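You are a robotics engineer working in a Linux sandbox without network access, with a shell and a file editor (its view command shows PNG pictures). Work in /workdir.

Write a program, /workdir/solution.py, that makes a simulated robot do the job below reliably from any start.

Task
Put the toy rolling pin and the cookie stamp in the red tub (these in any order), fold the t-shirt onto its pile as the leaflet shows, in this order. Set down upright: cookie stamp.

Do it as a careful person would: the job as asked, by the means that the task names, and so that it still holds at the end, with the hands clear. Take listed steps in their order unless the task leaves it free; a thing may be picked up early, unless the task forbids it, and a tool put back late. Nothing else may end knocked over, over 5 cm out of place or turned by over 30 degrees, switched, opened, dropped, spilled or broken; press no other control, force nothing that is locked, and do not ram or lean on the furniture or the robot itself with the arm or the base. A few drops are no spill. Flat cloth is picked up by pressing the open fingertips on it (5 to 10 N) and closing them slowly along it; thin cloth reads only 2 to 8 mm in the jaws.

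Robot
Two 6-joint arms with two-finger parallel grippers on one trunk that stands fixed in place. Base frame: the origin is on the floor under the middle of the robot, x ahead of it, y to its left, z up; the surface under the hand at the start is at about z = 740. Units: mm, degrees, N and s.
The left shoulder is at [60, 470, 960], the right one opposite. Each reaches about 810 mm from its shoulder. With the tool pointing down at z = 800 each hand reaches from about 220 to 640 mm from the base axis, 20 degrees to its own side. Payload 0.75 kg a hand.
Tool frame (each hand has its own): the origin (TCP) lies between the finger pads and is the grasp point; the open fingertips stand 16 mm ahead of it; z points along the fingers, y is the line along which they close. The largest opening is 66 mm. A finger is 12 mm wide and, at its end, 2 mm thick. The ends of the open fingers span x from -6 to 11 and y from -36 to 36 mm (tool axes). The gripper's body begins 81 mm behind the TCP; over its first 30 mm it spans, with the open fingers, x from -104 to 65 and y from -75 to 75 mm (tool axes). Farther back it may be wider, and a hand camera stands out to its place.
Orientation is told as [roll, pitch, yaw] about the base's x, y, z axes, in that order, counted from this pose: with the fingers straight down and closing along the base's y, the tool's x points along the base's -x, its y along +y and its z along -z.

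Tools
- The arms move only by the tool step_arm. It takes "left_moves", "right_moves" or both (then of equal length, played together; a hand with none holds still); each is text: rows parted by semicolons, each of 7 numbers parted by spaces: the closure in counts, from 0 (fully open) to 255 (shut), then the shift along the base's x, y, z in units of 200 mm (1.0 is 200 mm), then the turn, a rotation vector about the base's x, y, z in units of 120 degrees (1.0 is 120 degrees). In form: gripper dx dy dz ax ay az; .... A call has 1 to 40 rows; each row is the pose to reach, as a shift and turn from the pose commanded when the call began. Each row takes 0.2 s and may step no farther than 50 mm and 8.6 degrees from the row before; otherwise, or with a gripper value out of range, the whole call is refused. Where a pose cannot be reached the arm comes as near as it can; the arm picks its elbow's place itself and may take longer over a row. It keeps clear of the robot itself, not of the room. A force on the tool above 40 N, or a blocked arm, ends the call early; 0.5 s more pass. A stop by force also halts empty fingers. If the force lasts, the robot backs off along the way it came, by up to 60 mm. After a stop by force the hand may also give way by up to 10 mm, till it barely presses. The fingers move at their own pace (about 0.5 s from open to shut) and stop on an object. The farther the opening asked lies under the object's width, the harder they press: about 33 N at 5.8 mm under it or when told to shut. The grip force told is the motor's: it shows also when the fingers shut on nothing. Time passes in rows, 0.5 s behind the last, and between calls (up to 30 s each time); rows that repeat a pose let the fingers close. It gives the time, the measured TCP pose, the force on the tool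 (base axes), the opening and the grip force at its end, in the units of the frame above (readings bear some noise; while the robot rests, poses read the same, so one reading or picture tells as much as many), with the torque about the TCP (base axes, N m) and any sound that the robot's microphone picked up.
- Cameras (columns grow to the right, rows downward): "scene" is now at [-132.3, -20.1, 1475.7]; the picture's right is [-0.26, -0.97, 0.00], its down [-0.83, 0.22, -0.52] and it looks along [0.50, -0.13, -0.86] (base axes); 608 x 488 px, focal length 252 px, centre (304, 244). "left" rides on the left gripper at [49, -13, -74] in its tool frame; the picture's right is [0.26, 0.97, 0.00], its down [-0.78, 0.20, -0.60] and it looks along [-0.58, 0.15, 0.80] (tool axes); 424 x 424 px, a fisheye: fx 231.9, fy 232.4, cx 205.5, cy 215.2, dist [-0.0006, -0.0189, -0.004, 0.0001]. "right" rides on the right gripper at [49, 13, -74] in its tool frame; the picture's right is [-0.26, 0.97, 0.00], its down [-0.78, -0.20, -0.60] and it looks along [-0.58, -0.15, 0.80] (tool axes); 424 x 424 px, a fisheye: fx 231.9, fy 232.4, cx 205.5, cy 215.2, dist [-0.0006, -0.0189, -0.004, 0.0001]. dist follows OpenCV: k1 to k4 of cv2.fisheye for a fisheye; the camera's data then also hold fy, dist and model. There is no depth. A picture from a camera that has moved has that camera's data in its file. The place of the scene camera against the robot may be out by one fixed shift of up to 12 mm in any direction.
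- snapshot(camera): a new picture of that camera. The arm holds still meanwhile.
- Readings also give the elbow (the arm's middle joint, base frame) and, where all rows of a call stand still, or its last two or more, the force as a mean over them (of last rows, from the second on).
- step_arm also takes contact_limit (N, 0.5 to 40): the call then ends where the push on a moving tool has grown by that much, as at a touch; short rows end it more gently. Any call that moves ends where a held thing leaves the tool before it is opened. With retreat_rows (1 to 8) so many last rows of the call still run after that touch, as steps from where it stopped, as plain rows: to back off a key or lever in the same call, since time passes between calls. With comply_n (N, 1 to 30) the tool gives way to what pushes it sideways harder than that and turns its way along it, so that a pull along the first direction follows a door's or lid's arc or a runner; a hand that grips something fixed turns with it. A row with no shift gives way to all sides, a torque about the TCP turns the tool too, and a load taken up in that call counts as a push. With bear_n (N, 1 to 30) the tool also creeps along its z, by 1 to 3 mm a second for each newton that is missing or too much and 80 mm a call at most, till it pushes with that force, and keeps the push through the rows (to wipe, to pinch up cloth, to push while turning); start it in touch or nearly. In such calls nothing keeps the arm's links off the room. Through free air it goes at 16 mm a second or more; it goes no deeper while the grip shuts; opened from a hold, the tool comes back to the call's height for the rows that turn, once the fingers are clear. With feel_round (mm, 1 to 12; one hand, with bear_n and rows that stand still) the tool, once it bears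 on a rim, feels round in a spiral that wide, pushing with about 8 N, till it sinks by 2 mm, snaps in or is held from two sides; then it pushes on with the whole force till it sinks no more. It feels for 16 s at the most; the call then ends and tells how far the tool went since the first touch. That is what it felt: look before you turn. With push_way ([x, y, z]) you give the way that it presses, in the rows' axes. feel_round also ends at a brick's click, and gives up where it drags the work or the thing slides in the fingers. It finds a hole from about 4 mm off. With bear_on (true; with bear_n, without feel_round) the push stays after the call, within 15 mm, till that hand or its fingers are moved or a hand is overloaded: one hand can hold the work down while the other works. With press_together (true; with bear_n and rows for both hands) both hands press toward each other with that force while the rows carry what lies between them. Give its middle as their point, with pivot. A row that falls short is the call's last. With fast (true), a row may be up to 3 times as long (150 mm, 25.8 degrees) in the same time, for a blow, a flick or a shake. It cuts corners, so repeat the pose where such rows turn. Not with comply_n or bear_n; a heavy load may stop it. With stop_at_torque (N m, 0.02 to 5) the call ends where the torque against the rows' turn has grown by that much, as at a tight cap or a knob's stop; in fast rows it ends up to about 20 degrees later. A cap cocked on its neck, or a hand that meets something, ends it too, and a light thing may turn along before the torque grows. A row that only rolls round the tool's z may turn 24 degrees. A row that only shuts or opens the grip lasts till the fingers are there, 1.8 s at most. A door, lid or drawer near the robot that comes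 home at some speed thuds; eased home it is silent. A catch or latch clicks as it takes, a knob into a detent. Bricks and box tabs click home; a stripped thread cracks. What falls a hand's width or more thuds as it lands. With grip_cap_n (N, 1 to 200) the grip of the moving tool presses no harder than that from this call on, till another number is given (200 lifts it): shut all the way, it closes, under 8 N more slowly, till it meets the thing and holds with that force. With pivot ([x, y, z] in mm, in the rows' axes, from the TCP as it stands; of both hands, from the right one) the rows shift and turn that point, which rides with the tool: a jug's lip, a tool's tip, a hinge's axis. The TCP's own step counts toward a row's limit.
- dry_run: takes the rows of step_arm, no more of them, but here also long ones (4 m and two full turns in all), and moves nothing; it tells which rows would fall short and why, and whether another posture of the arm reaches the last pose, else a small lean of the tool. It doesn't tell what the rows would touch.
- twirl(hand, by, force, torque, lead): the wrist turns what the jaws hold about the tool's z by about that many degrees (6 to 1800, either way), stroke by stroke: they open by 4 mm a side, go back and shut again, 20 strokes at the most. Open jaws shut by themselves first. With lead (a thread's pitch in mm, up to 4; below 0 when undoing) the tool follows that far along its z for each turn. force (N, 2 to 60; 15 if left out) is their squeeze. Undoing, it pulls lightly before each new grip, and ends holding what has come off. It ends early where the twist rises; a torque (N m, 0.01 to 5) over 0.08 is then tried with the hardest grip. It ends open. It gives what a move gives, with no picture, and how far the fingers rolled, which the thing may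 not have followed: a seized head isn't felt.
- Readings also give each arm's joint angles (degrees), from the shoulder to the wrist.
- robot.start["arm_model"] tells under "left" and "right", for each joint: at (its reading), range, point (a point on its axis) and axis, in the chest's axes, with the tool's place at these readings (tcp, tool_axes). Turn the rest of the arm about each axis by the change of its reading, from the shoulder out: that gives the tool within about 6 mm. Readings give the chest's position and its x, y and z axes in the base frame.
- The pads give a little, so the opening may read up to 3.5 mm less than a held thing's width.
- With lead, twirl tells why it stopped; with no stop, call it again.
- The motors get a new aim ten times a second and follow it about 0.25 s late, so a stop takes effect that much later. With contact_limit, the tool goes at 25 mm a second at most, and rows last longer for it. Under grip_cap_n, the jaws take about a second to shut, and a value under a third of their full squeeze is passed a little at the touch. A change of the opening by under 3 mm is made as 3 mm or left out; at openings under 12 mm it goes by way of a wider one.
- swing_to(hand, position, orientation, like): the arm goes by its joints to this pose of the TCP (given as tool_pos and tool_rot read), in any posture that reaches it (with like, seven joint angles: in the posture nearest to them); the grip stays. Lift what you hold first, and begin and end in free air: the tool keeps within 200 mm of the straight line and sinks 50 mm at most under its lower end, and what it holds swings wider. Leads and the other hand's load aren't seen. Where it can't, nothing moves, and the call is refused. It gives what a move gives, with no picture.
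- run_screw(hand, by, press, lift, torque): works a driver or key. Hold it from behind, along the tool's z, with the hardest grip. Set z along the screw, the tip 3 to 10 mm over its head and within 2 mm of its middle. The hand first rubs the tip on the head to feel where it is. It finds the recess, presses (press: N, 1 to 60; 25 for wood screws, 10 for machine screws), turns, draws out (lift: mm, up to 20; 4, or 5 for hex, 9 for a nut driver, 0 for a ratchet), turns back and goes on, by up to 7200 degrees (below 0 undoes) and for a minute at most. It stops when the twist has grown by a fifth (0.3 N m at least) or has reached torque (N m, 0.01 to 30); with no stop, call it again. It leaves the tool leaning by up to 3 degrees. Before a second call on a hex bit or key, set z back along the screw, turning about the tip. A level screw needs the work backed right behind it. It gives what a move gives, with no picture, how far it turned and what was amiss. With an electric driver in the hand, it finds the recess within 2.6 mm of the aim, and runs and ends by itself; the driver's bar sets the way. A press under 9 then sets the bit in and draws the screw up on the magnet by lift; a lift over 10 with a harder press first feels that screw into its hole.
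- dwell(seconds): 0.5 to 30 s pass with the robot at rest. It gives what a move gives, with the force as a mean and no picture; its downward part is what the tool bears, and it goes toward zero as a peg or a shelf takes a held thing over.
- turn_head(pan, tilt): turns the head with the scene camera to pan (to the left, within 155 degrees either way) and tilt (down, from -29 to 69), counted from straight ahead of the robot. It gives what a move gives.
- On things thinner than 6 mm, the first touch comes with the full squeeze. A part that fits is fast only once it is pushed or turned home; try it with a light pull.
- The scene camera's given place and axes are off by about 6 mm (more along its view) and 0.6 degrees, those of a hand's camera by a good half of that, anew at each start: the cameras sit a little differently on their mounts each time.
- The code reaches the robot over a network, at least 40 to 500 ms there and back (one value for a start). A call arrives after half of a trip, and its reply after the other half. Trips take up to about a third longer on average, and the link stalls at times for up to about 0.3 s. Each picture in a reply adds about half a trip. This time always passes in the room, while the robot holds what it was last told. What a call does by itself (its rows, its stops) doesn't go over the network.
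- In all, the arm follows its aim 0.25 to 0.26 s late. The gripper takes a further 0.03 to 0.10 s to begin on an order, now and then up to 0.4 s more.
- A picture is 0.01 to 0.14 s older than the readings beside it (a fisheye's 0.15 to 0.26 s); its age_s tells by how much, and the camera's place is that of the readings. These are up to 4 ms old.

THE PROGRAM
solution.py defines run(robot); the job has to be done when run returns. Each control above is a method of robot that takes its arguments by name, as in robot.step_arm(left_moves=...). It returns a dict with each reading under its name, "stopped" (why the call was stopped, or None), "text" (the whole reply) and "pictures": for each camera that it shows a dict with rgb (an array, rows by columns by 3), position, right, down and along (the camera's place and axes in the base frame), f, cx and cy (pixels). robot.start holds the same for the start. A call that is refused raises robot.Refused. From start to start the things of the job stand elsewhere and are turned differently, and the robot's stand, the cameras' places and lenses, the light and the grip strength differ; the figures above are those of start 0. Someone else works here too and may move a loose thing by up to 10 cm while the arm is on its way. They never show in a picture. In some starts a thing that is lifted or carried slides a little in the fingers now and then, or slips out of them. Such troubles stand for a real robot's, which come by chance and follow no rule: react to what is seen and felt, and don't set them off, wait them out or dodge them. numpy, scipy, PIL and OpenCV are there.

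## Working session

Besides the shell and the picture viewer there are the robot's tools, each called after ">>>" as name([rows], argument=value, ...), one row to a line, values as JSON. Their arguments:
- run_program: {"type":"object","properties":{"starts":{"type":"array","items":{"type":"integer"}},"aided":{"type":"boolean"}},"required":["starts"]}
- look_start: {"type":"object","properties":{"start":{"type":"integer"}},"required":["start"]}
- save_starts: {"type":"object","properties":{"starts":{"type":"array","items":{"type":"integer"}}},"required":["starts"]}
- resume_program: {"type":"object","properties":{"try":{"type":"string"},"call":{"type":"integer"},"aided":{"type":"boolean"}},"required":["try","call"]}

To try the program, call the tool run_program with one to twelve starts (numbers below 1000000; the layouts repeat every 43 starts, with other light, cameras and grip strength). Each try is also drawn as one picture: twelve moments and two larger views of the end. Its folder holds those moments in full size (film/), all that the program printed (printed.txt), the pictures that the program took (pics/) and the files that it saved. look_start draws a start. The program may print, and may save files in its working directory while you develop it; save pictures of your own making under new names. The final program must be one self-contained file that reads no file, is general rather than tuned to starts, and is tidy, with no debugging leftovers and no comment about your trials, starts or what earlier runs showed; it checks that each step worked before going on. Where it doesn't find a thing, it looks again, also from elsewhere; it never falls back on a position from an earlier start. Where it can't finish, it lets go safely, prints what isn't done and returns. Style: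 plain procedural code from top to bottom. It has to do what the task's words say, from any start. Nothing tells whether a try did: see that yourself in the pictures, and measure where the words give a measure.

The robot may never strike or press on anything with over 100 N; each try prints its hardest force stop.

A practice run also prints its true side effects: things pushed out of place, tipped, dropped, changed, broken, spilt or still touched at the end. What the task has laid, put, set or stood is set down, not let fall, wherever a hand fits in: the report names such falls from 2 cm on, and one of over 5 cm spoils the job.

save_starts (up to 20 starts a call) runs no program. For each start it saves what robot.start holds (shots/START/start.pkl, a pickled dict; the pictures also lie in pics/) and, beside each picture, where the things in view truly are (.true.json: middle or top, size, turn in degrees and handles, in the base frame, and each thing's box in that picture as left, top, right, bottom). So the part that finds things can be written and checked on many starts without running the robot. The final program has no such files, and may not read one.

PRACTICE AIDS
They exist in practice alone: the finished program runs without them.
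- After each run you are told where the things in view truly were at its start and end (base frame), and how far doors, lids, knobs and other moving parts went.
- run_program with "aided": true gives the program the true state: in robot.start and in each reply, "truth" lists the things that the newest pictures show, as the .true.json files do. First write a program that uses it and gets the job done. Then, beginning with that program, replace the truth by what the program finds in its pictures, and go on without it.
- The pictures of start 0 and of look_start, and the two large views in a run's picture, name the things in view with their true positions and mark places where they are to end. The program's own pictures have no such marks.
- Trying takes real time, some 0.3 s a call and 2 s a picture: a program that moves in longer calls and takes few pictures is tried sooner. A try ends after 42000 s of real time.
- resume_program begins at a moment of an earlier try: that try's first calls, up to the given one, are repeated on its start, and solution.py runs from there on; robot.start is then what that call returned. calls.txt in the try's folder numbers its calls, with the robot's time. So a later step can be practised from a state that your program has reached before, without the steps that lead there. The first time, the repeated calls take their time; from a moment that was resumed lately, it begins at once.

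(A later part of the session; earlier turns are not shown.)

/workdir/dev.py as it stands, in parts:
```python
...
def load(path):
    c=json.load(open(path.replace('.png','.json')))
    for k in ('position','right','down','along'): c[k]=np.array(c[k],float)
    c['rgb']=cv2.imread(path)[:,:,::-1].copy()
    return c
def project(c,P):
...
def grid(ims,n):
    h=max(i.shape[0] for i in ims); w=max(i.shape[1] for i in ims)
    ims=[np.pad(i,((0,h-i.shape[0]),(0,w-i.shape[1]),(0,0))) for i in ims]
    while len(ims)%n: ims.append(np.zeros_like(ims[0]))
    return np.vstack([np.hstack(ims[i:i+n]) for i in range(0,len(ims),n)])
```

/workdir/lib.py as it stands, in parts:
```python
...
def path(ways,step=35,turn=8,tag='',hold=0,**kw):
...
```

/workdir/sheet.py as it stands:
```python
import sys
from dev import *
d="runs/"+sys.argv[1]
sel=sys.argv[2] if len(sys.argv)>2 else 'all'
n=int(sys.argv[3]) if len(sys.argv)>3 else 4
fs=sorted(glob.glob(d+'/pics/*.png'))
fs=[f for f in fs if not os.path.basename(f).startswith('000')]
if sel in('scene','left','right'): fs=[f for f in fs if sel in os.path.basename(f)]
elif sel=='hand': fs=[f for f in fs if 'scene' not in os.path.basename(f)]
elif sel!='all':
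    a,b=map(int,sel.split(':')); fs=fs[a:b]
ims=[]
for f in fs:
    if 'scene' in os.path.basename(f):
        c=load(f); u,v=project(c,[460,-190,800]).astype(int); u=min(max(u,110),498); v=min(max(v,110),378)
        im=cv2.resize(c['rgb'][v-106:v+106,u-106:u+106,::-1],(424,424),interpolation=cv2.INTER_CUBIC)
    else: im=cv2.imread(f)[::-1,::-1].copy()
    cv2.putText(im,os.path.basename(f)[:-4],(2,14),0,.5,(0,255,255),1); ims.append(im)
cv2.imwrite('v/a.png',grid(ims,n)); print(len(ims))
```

```bash
cd /workdir; ls runs/007_start5; cut -c1-200 runs/007_start5/log.txt | sed -n '20,200p' | sed 's/ q \[.*\]//' | cut -c1-260; python3 sheet.py 007_start5 scene 4
```

```text
calls.txt
film
film.png
log.txt
pics
printed.txt
solution.py
#23  41.0 [43] over r cmd [351, -60, 768] at [351, -64, 772] F [1, 1, 2] w 29.8 g 0 
#24  42.5 [52] down r cmd [352, -58, 750] at [350, -65, 756] F [-5, -8, 10] w 30.0 g 1 
#26  50.6 [170] pinch r cmd [352, -58, 751] at [351, -62, 757] F [-3, -4, 8] w 4.8 g 7 
#27  52.1 [194] pull r cmd [299, -65, 773] at [297, -74, 760] F [5, 8, -3] w 4.6 g 7 
   truth  {'centre':[509,-169,742],'corners':[[285,-82,745],[334,-351,742],[651,-377,743],[563,75,742]],'top_z':754,'own_corners':[[285,-82,745],[334,-351,742],[651,-377,743],[563,75,742]],'lies_open'
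#29  55.5 [297] over l cmd [551, 67, 770] at [550, 69, 776] F [3, -1, 3] w 30.2 g 0 
#30  57.0 [341] down l cmd [552, 65, 752] at [549, 69, 758] F [-11, 9, 7] w 30.2 g 0 
#32  64.7 [562] pinch l cmd [552, 65, 750] at [548, 65, 758] F [-7, 3, 8] w 4.4 g 4 
#33  69.8 [657] lift l cmd [471, -101, 1169] at [474, -106, 1150] F [4, -6, 2] w 2.5 g 31 
#33  69.8 [657] lift r cmd [237, -254, 1103] at [239, -251, 1098] F [0, 1, -4] w 4.4 g 6 
   truth  {'centre':[406,-174,948],'corners':[[214,-223,811],[229,-265,1083],[566,-84,987],[557,-76,888]],'top_z':1156,'own_corners':[[225,-264,1082],[216,-234,807],[506,-182,741],[487,-113,1147]],'li
#35  72.2 [678] turn l cmd [289, -138, 1219] at [424, -108, 1213] F [-2, 4, -1] w 2.5 g 32 
#35  72.2 [678] turn r cmd [434, -394, 1153] at [287, -363, 1156] F [-2, 0, -4] w 4.2 g 5 
     > left hand out of reach, approached as far as the arm can: row 5 (row 5: the arm is stretched; short by 8.0 mm and 3.0 degrees)
   truth  {'centre':[386,-212,1005],'corners':[[249,-348,872],[277,-377,1140],[469,-49,1037],[469,-49,1037]],'top_z':1215,'own_corners':[[277,-377,1140],[256,-355,865],[428,-174,776],[436,-115,1210]],
#37  79.1 [742] lay l cmd [611, 42, 885] at [606, 47, 886] F [-12, 9, 0] w 2.5 g 31 
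#37  79.1 [742] lay r cmd [747, -211, 807] at [740, -216, 802] F [-13, -4, 3] w 3.8 g 4 
   truth  {'centre':[573,-105,761],'corners':[[372,-95,745],[555,-342,753],[772,-223,781],[600,71,768]],'top_z':883,'own_corners':[[764,-231,784],[556,-342,742],[391,-136,741],[616,48,874]],'lies_open
#39  82.7 [775] fold l cmd [487, -33, 773] at [487, -28, 782] F [2, -2, 2] w 2.5 g 31 
#39  82.7 [775] fold r cmd [687, -246, 771] at [682, -247, 764] F [8, 3, 0] w 4.0 g 5 
   truth  {'centre':[555,-115,746],'corners':[[372,-95,745],[555,-342,753],[736,-245,748],[577,77,748]],'top_z':777,'own_corners':[[695,-263,743],[556,-342,742],[391,-136,741],[493,-27,768]],'lies_ope
#43  86.5 [814] let go l cmd [470, -43, 818] at [465, -32, 792] F [7, -7, -4] w 24.5 g 0 
#43  86.5 [814] let go r cmd [670, -256, 816] at [662, -257, 790] F [12, 5, -3] w 24.5 g 0 
#44  88.2 [818] up l cmd [432, 4, 928] at [431, 7, 912] F [8, -10, -1] w 24.5 g 0 
#44  88.2 [818] up r cmd [613, -276, 926] at [612, -275, 906] F [10, 4, -1] w 24.5 g 0 
#45  92.2 [820] park l cmd [300, 330, 1000] at [301, 330, 1006] F [7, -3, 1] w 24.5 g 0 
#45  92.2 [820] park r cmd [300, -560, 1000] at [303, -562, 1002] F [6, -2, 1] w 24.5 g 0 
   truth  {'centre':[553,-118,746],'corners':[[372,-94,745],[550,-342,753],[722,-258,744],[580,76,748]],'top_z':765,'own_corners':[[676,-273,746],[553,-341,742],[391,-135,741],[484,-30,750]],'lies_ope
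axis 113.58178542834813
#47  97.1 [825] over l cmd [400, -132, 771] at [396, -123, 776] F [-7, 12, 2] w 30.6 g 0 
#47  97.1 [825] over r cmd [551, -327, 768] at [550, -328, 776] F [2, 2, 1] w 30.6 g 0 
#48  98.5 [834] down l cmd [402, -138, 753] at [400, -130, 760] F [-7, 14, 4] w 30.6 g 0 
#48  98.5 [834] down r cmd [552, -325, 750] at [549, -329, 759] F [-3, -2, 6] w 30.2 g 0 
#51 102.8 [867] pinch l cmd [402, -138, 747] at [400, -135, 759] F [-3, 6, 5] w 1.9 g 26 
#51 102.8 [867] pinch r cmd [552, -325, 745] at [552, -327, 758] F [2, -1, 12] w 2.1 g 27 
#52 107.5 [898] fold2 l cmd [624, -32, 769] at [599, -33, 789] F [-12, 10, 3] w 1.9 g 26 
#52 107.5 [898] fold2 r cmd [645, -285, 767] at [638, -290, 777] F [-1, -1, 3] w 2.1 g 27 
     > left hand out of reach, approached as far as the arm can: row 19 (row 19: joint 2 at its end (1 is at the shoulder); short by 10.0 mm and 1.0 degrees)
#55 111.2 [927] let go l cmd [618, -25, 834] at [619, -26, 830] F [-12, 9, 1] w 23.9 g 0 
#55 111.2 [927] let go r cmd [657, -282, 822] at [659, -278, 842] F [-18, -5, 5] w 23.9 g 0 
#56 112.7 [934] up l cmd [573, 15, 944] at [593, -3, 796] F [-7, 6, 0] w 23.9 g 0 stopped in row 4 (right hand): the force on the tool passed its limit at 50 N (the readi
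#56 112.7 [934] up r cmd [599, -300, 932] at [615, -295, 778] F [-14, -4, 1] w 23.9 g 0 stopped in row 4 (right hand): the force on the tool passed its limit at 50 N (the
#57 115.8 [945] park l cmd [300, 330, 1000] at [310, 321, 1017] F [6, -4, 1] w 23.9 g 0 
#57 115.8 [945] park r cmd [300, -560, 1000] at [310, -560, 999] F [7, -2, 0] w 23.9 g 0 
   truth  {'centre':[583,-109,751],'corners':[[474,39,748],[577,-324,749],[723,-261,745],[582,71,748]],'top_z':802,'own_corners':[[677,-278,747],[631,-312,753],[575,-54,768],[510,-24,762]],'lies_open'
#59 119.9 [948]  r cmd [485, -187, 940] at [486, -189, 941] F [-8, -7, -2] w 65.7 g 0 
#61 123.7 [951] over r cmd [647, -281, 769] at [632, -268, 860] F [-9, -3, 4] w 65.7 g 0 
     > right hand out of reach, approached as far as the arm can: row 12 (row 12: joint 2 at its end (1 is at the shoulder); short by 11.0 mm and 4.0 degrees)
#62 126.2 [952] down r cmd [658, -290, 751] at [643, -276, 825] F [-7, -3, 5] w 65.7 g 0 
     > right hand out of reach, approached as far as the arm can: row 8 (row 8: joint 2 at its end (1 is at the shoulder); short by 7.0 mm and 0.0 degrees)
#64 130.1 [955] pinch r cmd [643, -276, 819] at [641, -278, 809] F [-21, -7, 3] w 0.0 g 24 
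#65 133.8 [965] hem r cmd [570, -121, 925] at [562, -129, 867] F [4, 2, -4] w 0.0 g 24 
   truth  {'centre':[583,-108,751],'corners':[[474,39,748],[579,-321,751],[722,-260,744],[582,71,748]],'top_z':802,'own_corners':[[675,-277,747],[633,-304,749],[575,-53,768],[510,-24,762]],'lies_open'
#67 137.4 [973] hem r cmd [497, 34, 780] at [496, 27, 760] F [-7, -11, 8] w 0.0 g 24 
   truth  {'centre':[579,-101,750],'corners':[[469,42,747],[578,-318,752],[720,-255,745],[581,77,747]],'top_z':799,'own_corners':[[672,-273,747],[632,-301,748],[566,-48,771],[508,-12,756]],'lies_open'
#70 141.0 [1005] let go r cmd [488, 52, 825] at [482, 42, 783] F [-7, -7, 0] w 49.6 g 0 
#71 142.7 [1020] up r cmd [450, 6, 935] at [446, 1, 885] F [8, 8, -1] w 49.6 g 0 
#72 146.4 [1024]  r cmd [458, -120, 920] at [452, -122, 875] F [9, 8, -2] w 63.5 g 0 
#74 149.8 [1027] park r cmd [300, -560, 1000] at [296, -560, 973] F [6, -2, 0] w 63.5 g 0 
   truth  {'centre':[564,-95,750],'corners':[[437,37,744],[580,-310,752],[717,-236,745],[549,83,748]],'top_z':800,'own_corners':[[670,-258,747],[633,-289,748],[548,-39,769],[485,-15,760]],'lies_open':
10
```

View /workdir/v/a.png

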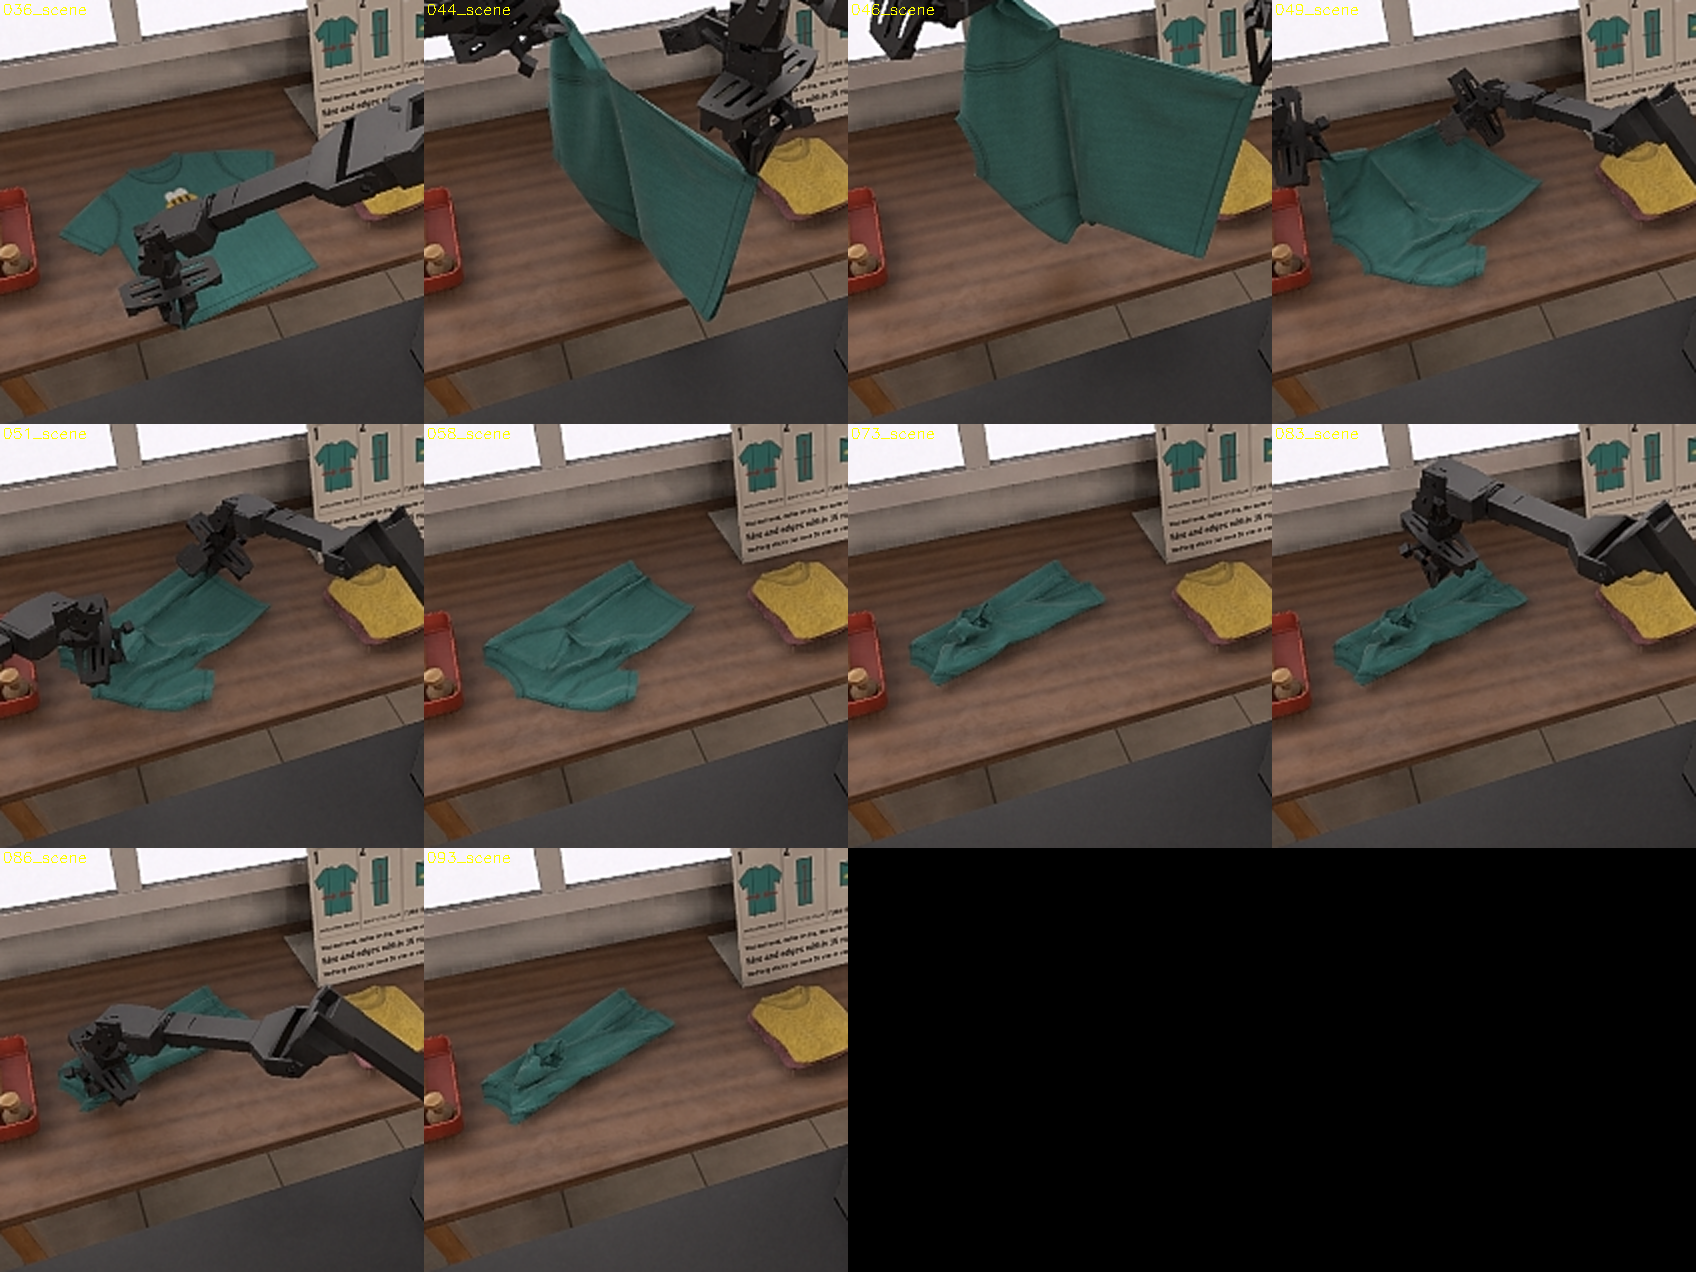

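```bash
cd /workdir; cat > multi.py <<'E'
import sys
from dev import *
run=sys.argv[1]; cam=sys.argv[2]; idx=[int(i) for i in sys.argv[3].split(',')]
sz=int(sys.argv[4]) if len(sys.argv)>4 else 280
ds=sorted(glob.glob(f'runs/{run}_*'),key=lambda d:int(d.split('start')[1].split('_')[0]))
if len(sys.argv)>5: ds=[d for d in ds if d.split('start')[1] in sys.argv[5].split(',')]
cols=[]
for d in ds:
    fs=[f for f in sorted(glob.glob(d+f'/pics/*_{cam}.png')) if not os.path.basename(f).startswith('000')]
    ims=[]
    for i in idx:
        try: f=fs[i]
        except IndexError: ims.append(np.zeros((sz,sz,3),np.uint8)); continue
        if cam=='scene':
            c=load(f); u,v=project(c,[480,-200,800]).astype(int); u=min(max(u,110),498); v=min(max(v,110),378)
            im=cv2.resize(c['rgb'][v-95:v+95,u-95:u+95,::-1],(sz,sz),interpolation=cv2.INTER_CUBIC)
        else: im=cv2.resize(cv2.imread(f)[::-1,::-1],(sz,sz),interpolation=cv2.INTER_AREA)
        cv2.putText(im,d.split('start')[1]+' '+os.path.basename(f)[:3],(2,14),0,.5,(0,255,255),1); ims.append(im)
    cols.append(np.vstack(ims))
cv2.imwrite('v/a.png',grid(cols,min(len(cols),6)))
E
python3 multi.py 007 scene 2,3,5,6; head -20 runs/007_start4/log.txt | sed 's/ q \[.*\]//'; grep -h -B1 "  >" runs/007_start{3,0,2}/log.txt | cut -c1-170 | head -40
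```

```text
#1   2.5 [2]  l cmd [308, -57, 880] at [306, -51, 881] F [-4, 9, 1] w 57.2 g 0 
#2   3.9 [3]  l cmd [308, -57, 790] at [307, -54, 796] F [1, -1, 2] w 57.2 g 0 
#3   4.8 [4] settle l cmd [309, -60, 784] at [307, -54, 786] F [-4, 8, 2] w 57.2 g 0 
#5   7.0 [6] grip l cmd [309, -60, 784] at [307, -55, 786] F [-2, 4, 3] w 26.5 g 33 
#6  10.2 [10]  l cmd [439, 90, 802] at [439, 90, 809] F [1, -1, 3] w 26.5 g 34 
#7  11.1 [12] settle l cmd [439, 90, 795] at [439, 90, 802] F [1, -2, 2] w 26.5 g 34 
#8  12.5 [14]  l cmd [439, 90, 781] at [439, 90, 788] F [1, 0, 6] w 26.5 g 34 
#9  14.1 [15]  l cmd [439, 90, 781] at [438, 90, 786] F [0, 1, 2] w 45.5 g 0 
#10  15.5 [16]  l cmd [439, 90, 881] at [434, 95, 860] F [-1, -1, -4] w 45.5 g 0 
#11  17.8 [18]  l cmd [311, 80, 880] at [311, 82, 869] F [4, -5, -2] w 54.5 g 0 
#12  19.4 [19]  l cmd [311, 80, 768] at [311, 80, 775] F [1, -2, 2] w 54.5 g 0 
#13  20.4 [20] settle l cmd [311, 80, 753] at [311, 80, 760] F [0, -1, 3] w 54.5 g 0 
#15  22.6 [22] grip l cmd [311, 80, 753] at [310, 80, 759] F [0, 0, 7] w 30.5 g 33 
#16  24.8 [25]  l cmd [513, 132, 810] at [312, 86, 856] F [0, 0, 0] w 0.0 g 26 stopped in row 5 (left hand): the held thing left the tool; the commanded pose is now the measured one
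#17  27.0 [27] settle l cmd [513, 132, 810] at [511, 131, 811] F [-9, 5, 1] w 0.0 g 26 
     > heard: thud, thud
#18  28.8 [29]  l cmd [513, 132, 762] at [514, 130, 768] F [1, -1, 2] w 0.0 g 26 
#19  30.4 [30]  l cmd [513, 132, 762] at [514, 130, 766] F [-1, 1, 1] w 40.0 g 0 
#20  31.9 [32]  l cmd [513, 132, 892] at [509, 132, 867] F [0, 1, -4] w 40.0 g 0 
#22  34.5 [35]  l cmd [400, 250, 900] at [402, 250, 894] F [7, -4, -1] w 40.0 g 0 
#33  53.7 [223] lift r cmd [255, -257, 1103] at [256, -256, 1097] F [-1, -1, -5] w 0.0 g 18 q [47, -12, 0, 96, 1, 97, 17] 
     > left hand out of reach, approached as far as the arm can: row 20 (row 20: the arm is stretched; short by 21.0 mm and 3.0 degrees)
--
#35  55.5 [245] turn r cmd [434, -394, 1153] at [275, -298, 1123] F [0, 0, -5] w 0.0 g 18 q [38, -14, 0, 94, 1, 102, -4] 
     > left hand out of reach, approached as far as the arm can: row 2 (row 2: the arm is stretched; short by 11.0 mm and 4.0 degrees)
--
#52  94.1 [646] fold2 r cmd [314, -260, 767] at [302, -162, 764] F [-1, 6, -5] w 2.3 g 33 q [53, 30, 0, 110, -2, 41, 52] 
     > left hand out of reach, approached as far as the arm can: row 2 (row 2: the arm would meet the other arm; short by 11.0 mm and 2.0 degrees)
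--
#70 120.5 [811] let go r cmd [515, 10, 816] at [520, 5, 811] F [-8, -8, 0] w 29.9 g 0 q [46, 71, 0, 20, -1, 73, 113] 
     > right hand out of reach, approached as far as the arm can: row 5 (row 5: joint 2 at its end (1 is at the shoulder); short by 9.0 mm and 0.0 degrees)
--
#33  54.6 [275] lift r cmd [222, -313, 1103] at [222, -258, 1040] F [-1, 1, -4] w 0.0 g 5 q [52, -17, 0, 111, 0, 86, 30] 
     > left hand out of reach, approached as far as the arm can: row 17 (row 17: the arm is stretched; short by 18.0 mm and 2.0 degrees)
--
#35  55.8 [293] turn r cmd [384, -444, 1153] at [230, -277, 1055] F [0, 1, -4] w 0.0 g 5 q [48, -19, 0, 110, 0, 89, 21] 
     > left hand out of reach, approached as far as the arm can: row 1 (row 1: joint 3 at its end (1 is at the shoulder); short by 11.0 mm and 3.0 degrees)
--
#37  58.5 [330] lay r cmd [702, -259, 811] at [340, -378, 1104] F [-6, -2, -6] w 0.0 g 5 q [17, -11, 0, 94, 2, 98, -69] 
     > left hand out of reach, approached as far as the arm can: row 9 (row 9: the arm is stretched; short by 19.0 mm and 8.0 degrees)
--
#47  76.9 [452] over r cmd [354, -305, 768] at [351, -310, 829] F [-5, -4, 0] w 30.1 g 0 q [29, 12, 0, 123, -1, 46, 0] 
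     > left hand out of reach, approached as far as the arm can: row 16 (row 16: joint 2 at its end (1 is at the shoulder); short by 23.0 mm and 2.0 degrees)
--
#48  77.9 [453] down r cmd [356, -301, 750] at [352, -308, 822] F [-4, -2, 2] w 30.1 g 0 q [29, 14, 0, 122, -1, 45, 1] 
     > left hand out of reach, approached as far as the arm can: row 2 (row 2: joint 2 at its end (1 is at the shoulder); short by 8.0 mm and 0.0 degrees)
--
#52  82.0 [457] fold2 r cmd [405, -397, 767] at [358, -305, 803] F [2, 1, 3] w 0.0 g 26 q [29, 17, 0, 122, -1, 40, 0] 
     > left hand out of reach, approached as far as the arm can: row 2 (row 2: joint 2 at its end (1 is at the shoulder); short by 19.0 mm and 2.0 degrees)
--
#55  83.9 [460] let go r cmd [368, -322, 848] at [358, -317, 801] F [2, 3, -4] w 24.0 g 0 q [27, 17, 0, 122, -1, 42, -1] 
     > left hand out of reach, approached as far as the arm can: row 3 (row 3: joint 2 at its end (1 is at the shoulder); short by 15.0 mm and 0.0 degrees)
--
#47  73.4 [445] over r cmd [244, -123, 768] at [258, -170, 832] F [4, 5, -3] w 30.1 g 0 q [56, 16, 0, 115, 1, 50, 54] stopped in row 15 (left hand): the force on the tool
     > left hand out of reach, approached as far as the arm can: row 14 (row 14: the arm would meet the other arm; short by 12.0 mm and 1.0 degrees)
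     > right hand out of reach, approached as far as the arm can: row 14 (row 14: the arm would meet the other arm; short by 10.0 mm and 0.0 degrees)
--
#70 103.1 [623] let go r cmd [377, 98, 818] at [376, 99, 819] F [-2, -5, 2] w 30.1 g 0 q [61, 71, 0, 16, -1, 78, 90] 
     > right hand out of reach, approached as far as the arm can: row 5 (row 5: joint 2 at its end (1 is at the shoulder); short by 7.0 mm and 0.0 degrees)
```

View /workdir/v/a.png

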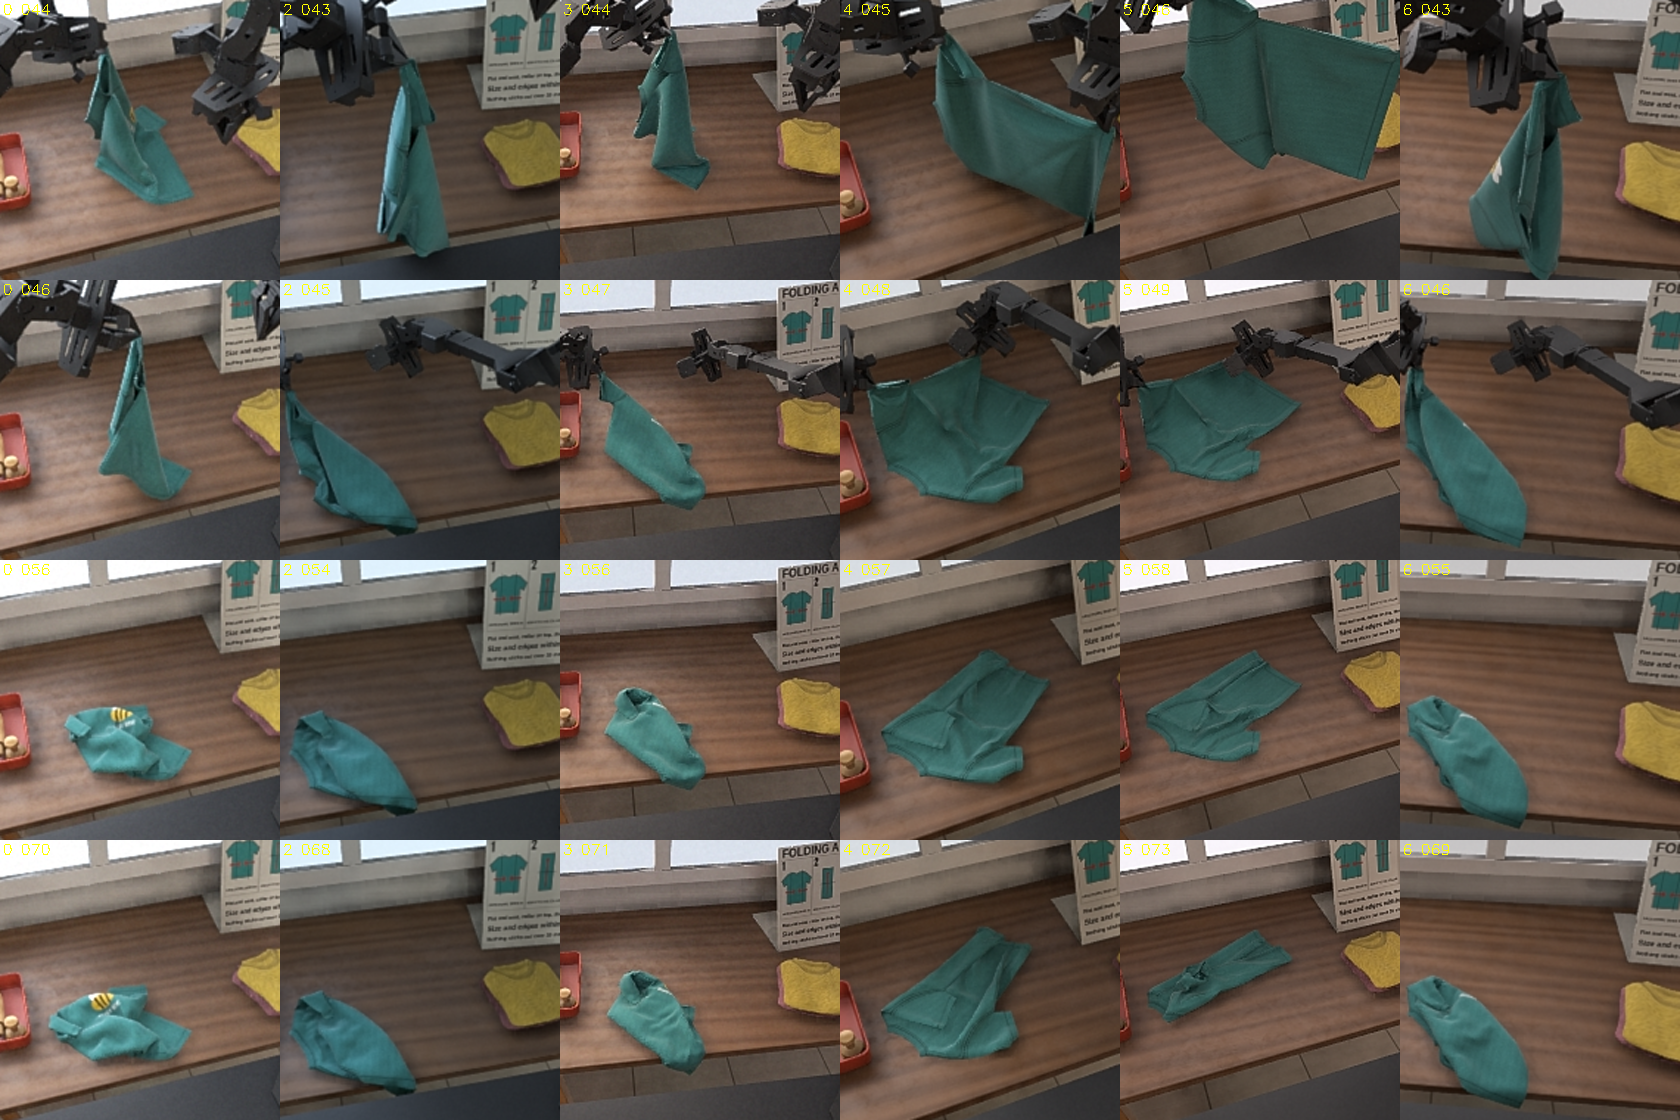

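```bash
cd /workdir; for s in 0 2 3 4 5 6; do echo == $s; grep -E "^#(23|24|26|27|29|30|32) " runs/007_start$s/log.txt | sed 's/ q \[.*\]//'; done; python3 multi.py 007 right 0 280; cp v/a.png v/b.png; python3 multi.py 007 left 1,2,3 280; python3 -c "
import cv2,numpy as np
cv2.imwrite('v/a.png',np.vstack([cv2.imread('v/b.png'),cv2.imread('v/a.png')]))"
```

```text
== 0
#23  34.7 [37] over r cmd [301, -110, 768] at [302, -112, 777] F [2, 2, 3] w 30.1 g 0 
#24  36.0 [44] down r cmd [301, -110, 750] at [301, -111, 758] F [2, 1, 4] w 30.1 g 0 
#26  43.1 [154] pinch r cmd [301, -110, 743] at [304, -107, 757] F [-1, -4, 15] w 0.0 g 5 
#27  44.4 [173] pull r cmd [257, -114, 773] at [257, -119, 764] F [3, 7, -5] w 0.0 g 5 
#29  47.4 [177] over l cmd [534, 10, 771] at [532, 13, 774] F [-2, 2, 2] w 30.7 g 0 
#30  48.6 [185] down l cmd [536, 7, 753] at [535, 10, 761] F [-9, 9, 8] w 30.7 g 0 
#32  50.6 [211] pinch l cmd [536, 7, 751] at [534, 6, 762] F [-8, 8, 8] w 1.6 g 33 
== 2
#23  34.3 [38] over r cmd [301, -10, 768] at [301, -13, 775] F [1, 2, 3] w 30.4 g 0 
#24  35.6 [45] down r cmd [301, -8, 750] at [300, -15, 754] F [-4, -8, 4] w 30.4 g 0 
#26  37.6 [74] pinch r cmd [301, -8, 743] at [301, -12, 753] F [-5, -9, 9] w 0.0 g 24 
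#27  38.6 [90] pull r cmd [301, -10, 773] at [297, -19, 756] F [3, 6, -5] w 0.0 g 24 
#29  41.3 [121] over l cmd [574, 95, 770] at [573, 98, 774] F [1, -1, 2] w 29.8 g 0 
#30  42.5 [138] down l cmd [575, 92, 752] at [574, 96, 762] F [-10, 8, 9] w 29.4 g 0 
#32  45.4 [181] pinch l cmd [575, 92, 753] at [575, 92, 761] F [2, -2, 9] w 1.9 g 31 
== 3
#23  36.9 [39] over r cmd [351, -60, 768] at [351, -63, 771] F [1, 1, 2] w 30.4 g 0 
#24  38.2 [48] down r cmd [352, -59, 750] at [351, -63, 759] F [-5, -8, 12] w 30.6 g 1 
#26  40.7 [80] pinch r cmd [352, -59, 753] at [351, -62, 758] F [-4, -7, 6] w 0.0 g 18 
#27  42.0 [101] pull r cmd [299, -65, 773] at [296, -72, 759] F [5, 7, -3] w 0.0 g 18 
#29  45.0 [106] over l cmd [568, 65, 771] at [565, 71, 769] F [-11, 8, 3] w 31.5 g 0 
#30  46.5 [118] down l cmd [570, 60, 753] at [569, 63, 761] F [-10, 8, 7] w 31.5 g 0 
#32  48.9 [153] pinch l cmd [570, 60, 750] at [569, 58, 761] F [-11, 8, 9] w 2.1 g 33 
== 4
#23  37.7 [39] over r cmd [301, -110, 768] at [300, -113, 774] F [1, 1, 2] w 30.2 g 0 
#24  39.1 [48] down r cmd [302, -109, 750] at [301, -112, 758] F [-4, -7, 11] w 30.2 g 0 
#26  42.3 [102] pinch r cmd [302, -109, 753] at [301, -111, 758] F [-3, -5, 5] w 3.5 g 34 
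#27  43.7 [125] pull r cmd [257, -114, 773] at [254, -122, 764] F [4, 6, -4] w 3.5 g 33 
#29  47.0 [176] over l cmd [512, 13, 771] at [512, 12, 775] F [3, -6, 6] w 31.0 g 0 
#30  48.4 [195] down l cmd [513, 13, 753] at [513, 11, 761] F [-3, 1, 6] w 31.0 g 0 
#32  55.8 [337] pinch l cmd [513, 13, 749] at [513, 9, 761] F [-7, 5, 10] w 3.8 g 4 
== 5
#23  41.0 [43] over r cmd [351, -60, 768] at [351, -64, 772] F [1, 1, 2] w 29.8 g 0 
#24  42.5 [52] down r cmd [352, -58, 750] at [350, -65, 756] F [-5, -8, 10] w 30.0 g 1 
#26  50.6 [170] pinch r cmd [352, -58, 751] at [351, -62, 757] F [-3, -4, 8] w 4.8 g 7 
#27  52.1 [194] pull r cmd [299, -65, 773] at [297, -74, 760] F [5, 8, -3] w 4.6 g 7 
#29  55.5 [297] over l cmd [551, 67, 770] at [550, 69, 776] F [3, -1, 3] w 30.2 g 0 
#30  57.0 [341] down l cmd [552, 65, 752] at [549, 69, 758] F [-11, 9, 7] w 30.2 g 0 
#32  64.7 [562] pinch l cmd [552, 65, 750] at [548, 65, 758] F [-7, 3, 8] w 4.4 g 4 
== 6
#23  35.6 [38] over r cmd [301, -10, 768] at [302, -12, 777] F [0, 0, 3] w 30.3 g 0 
#24  36.9 [46] down r cmd [301, -9, 750] at [302, -11, 759] F [0, -2, 7] w 30.6 g 1 
#26  39.4 [81] pinch r cmd [301, -9, 747] at [304, -10, 760] F [0, -3, 10] w 0.0 g 26 
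#27  40.5 [94] pull r cmd [301, -10, 773] at [299, -17, 760] F [2, 4, -2] w 0.0 g 26 
#29  43.3 [135] over l cmd [570, 95, 770] at [567, 99, 774] F [1, -1, 3] w 31.6 g 0 
#30  44.6 [152] down l cmd [571, 92, 752] at [570, 96, 760] F [-10, 8, 9] w 31.6 g 0 
#32  47.4 [197] pinch l cmd [571, 92, 752] at [570, 92, 760] F [-2, 1, 7] w 3.1 g 29 
```

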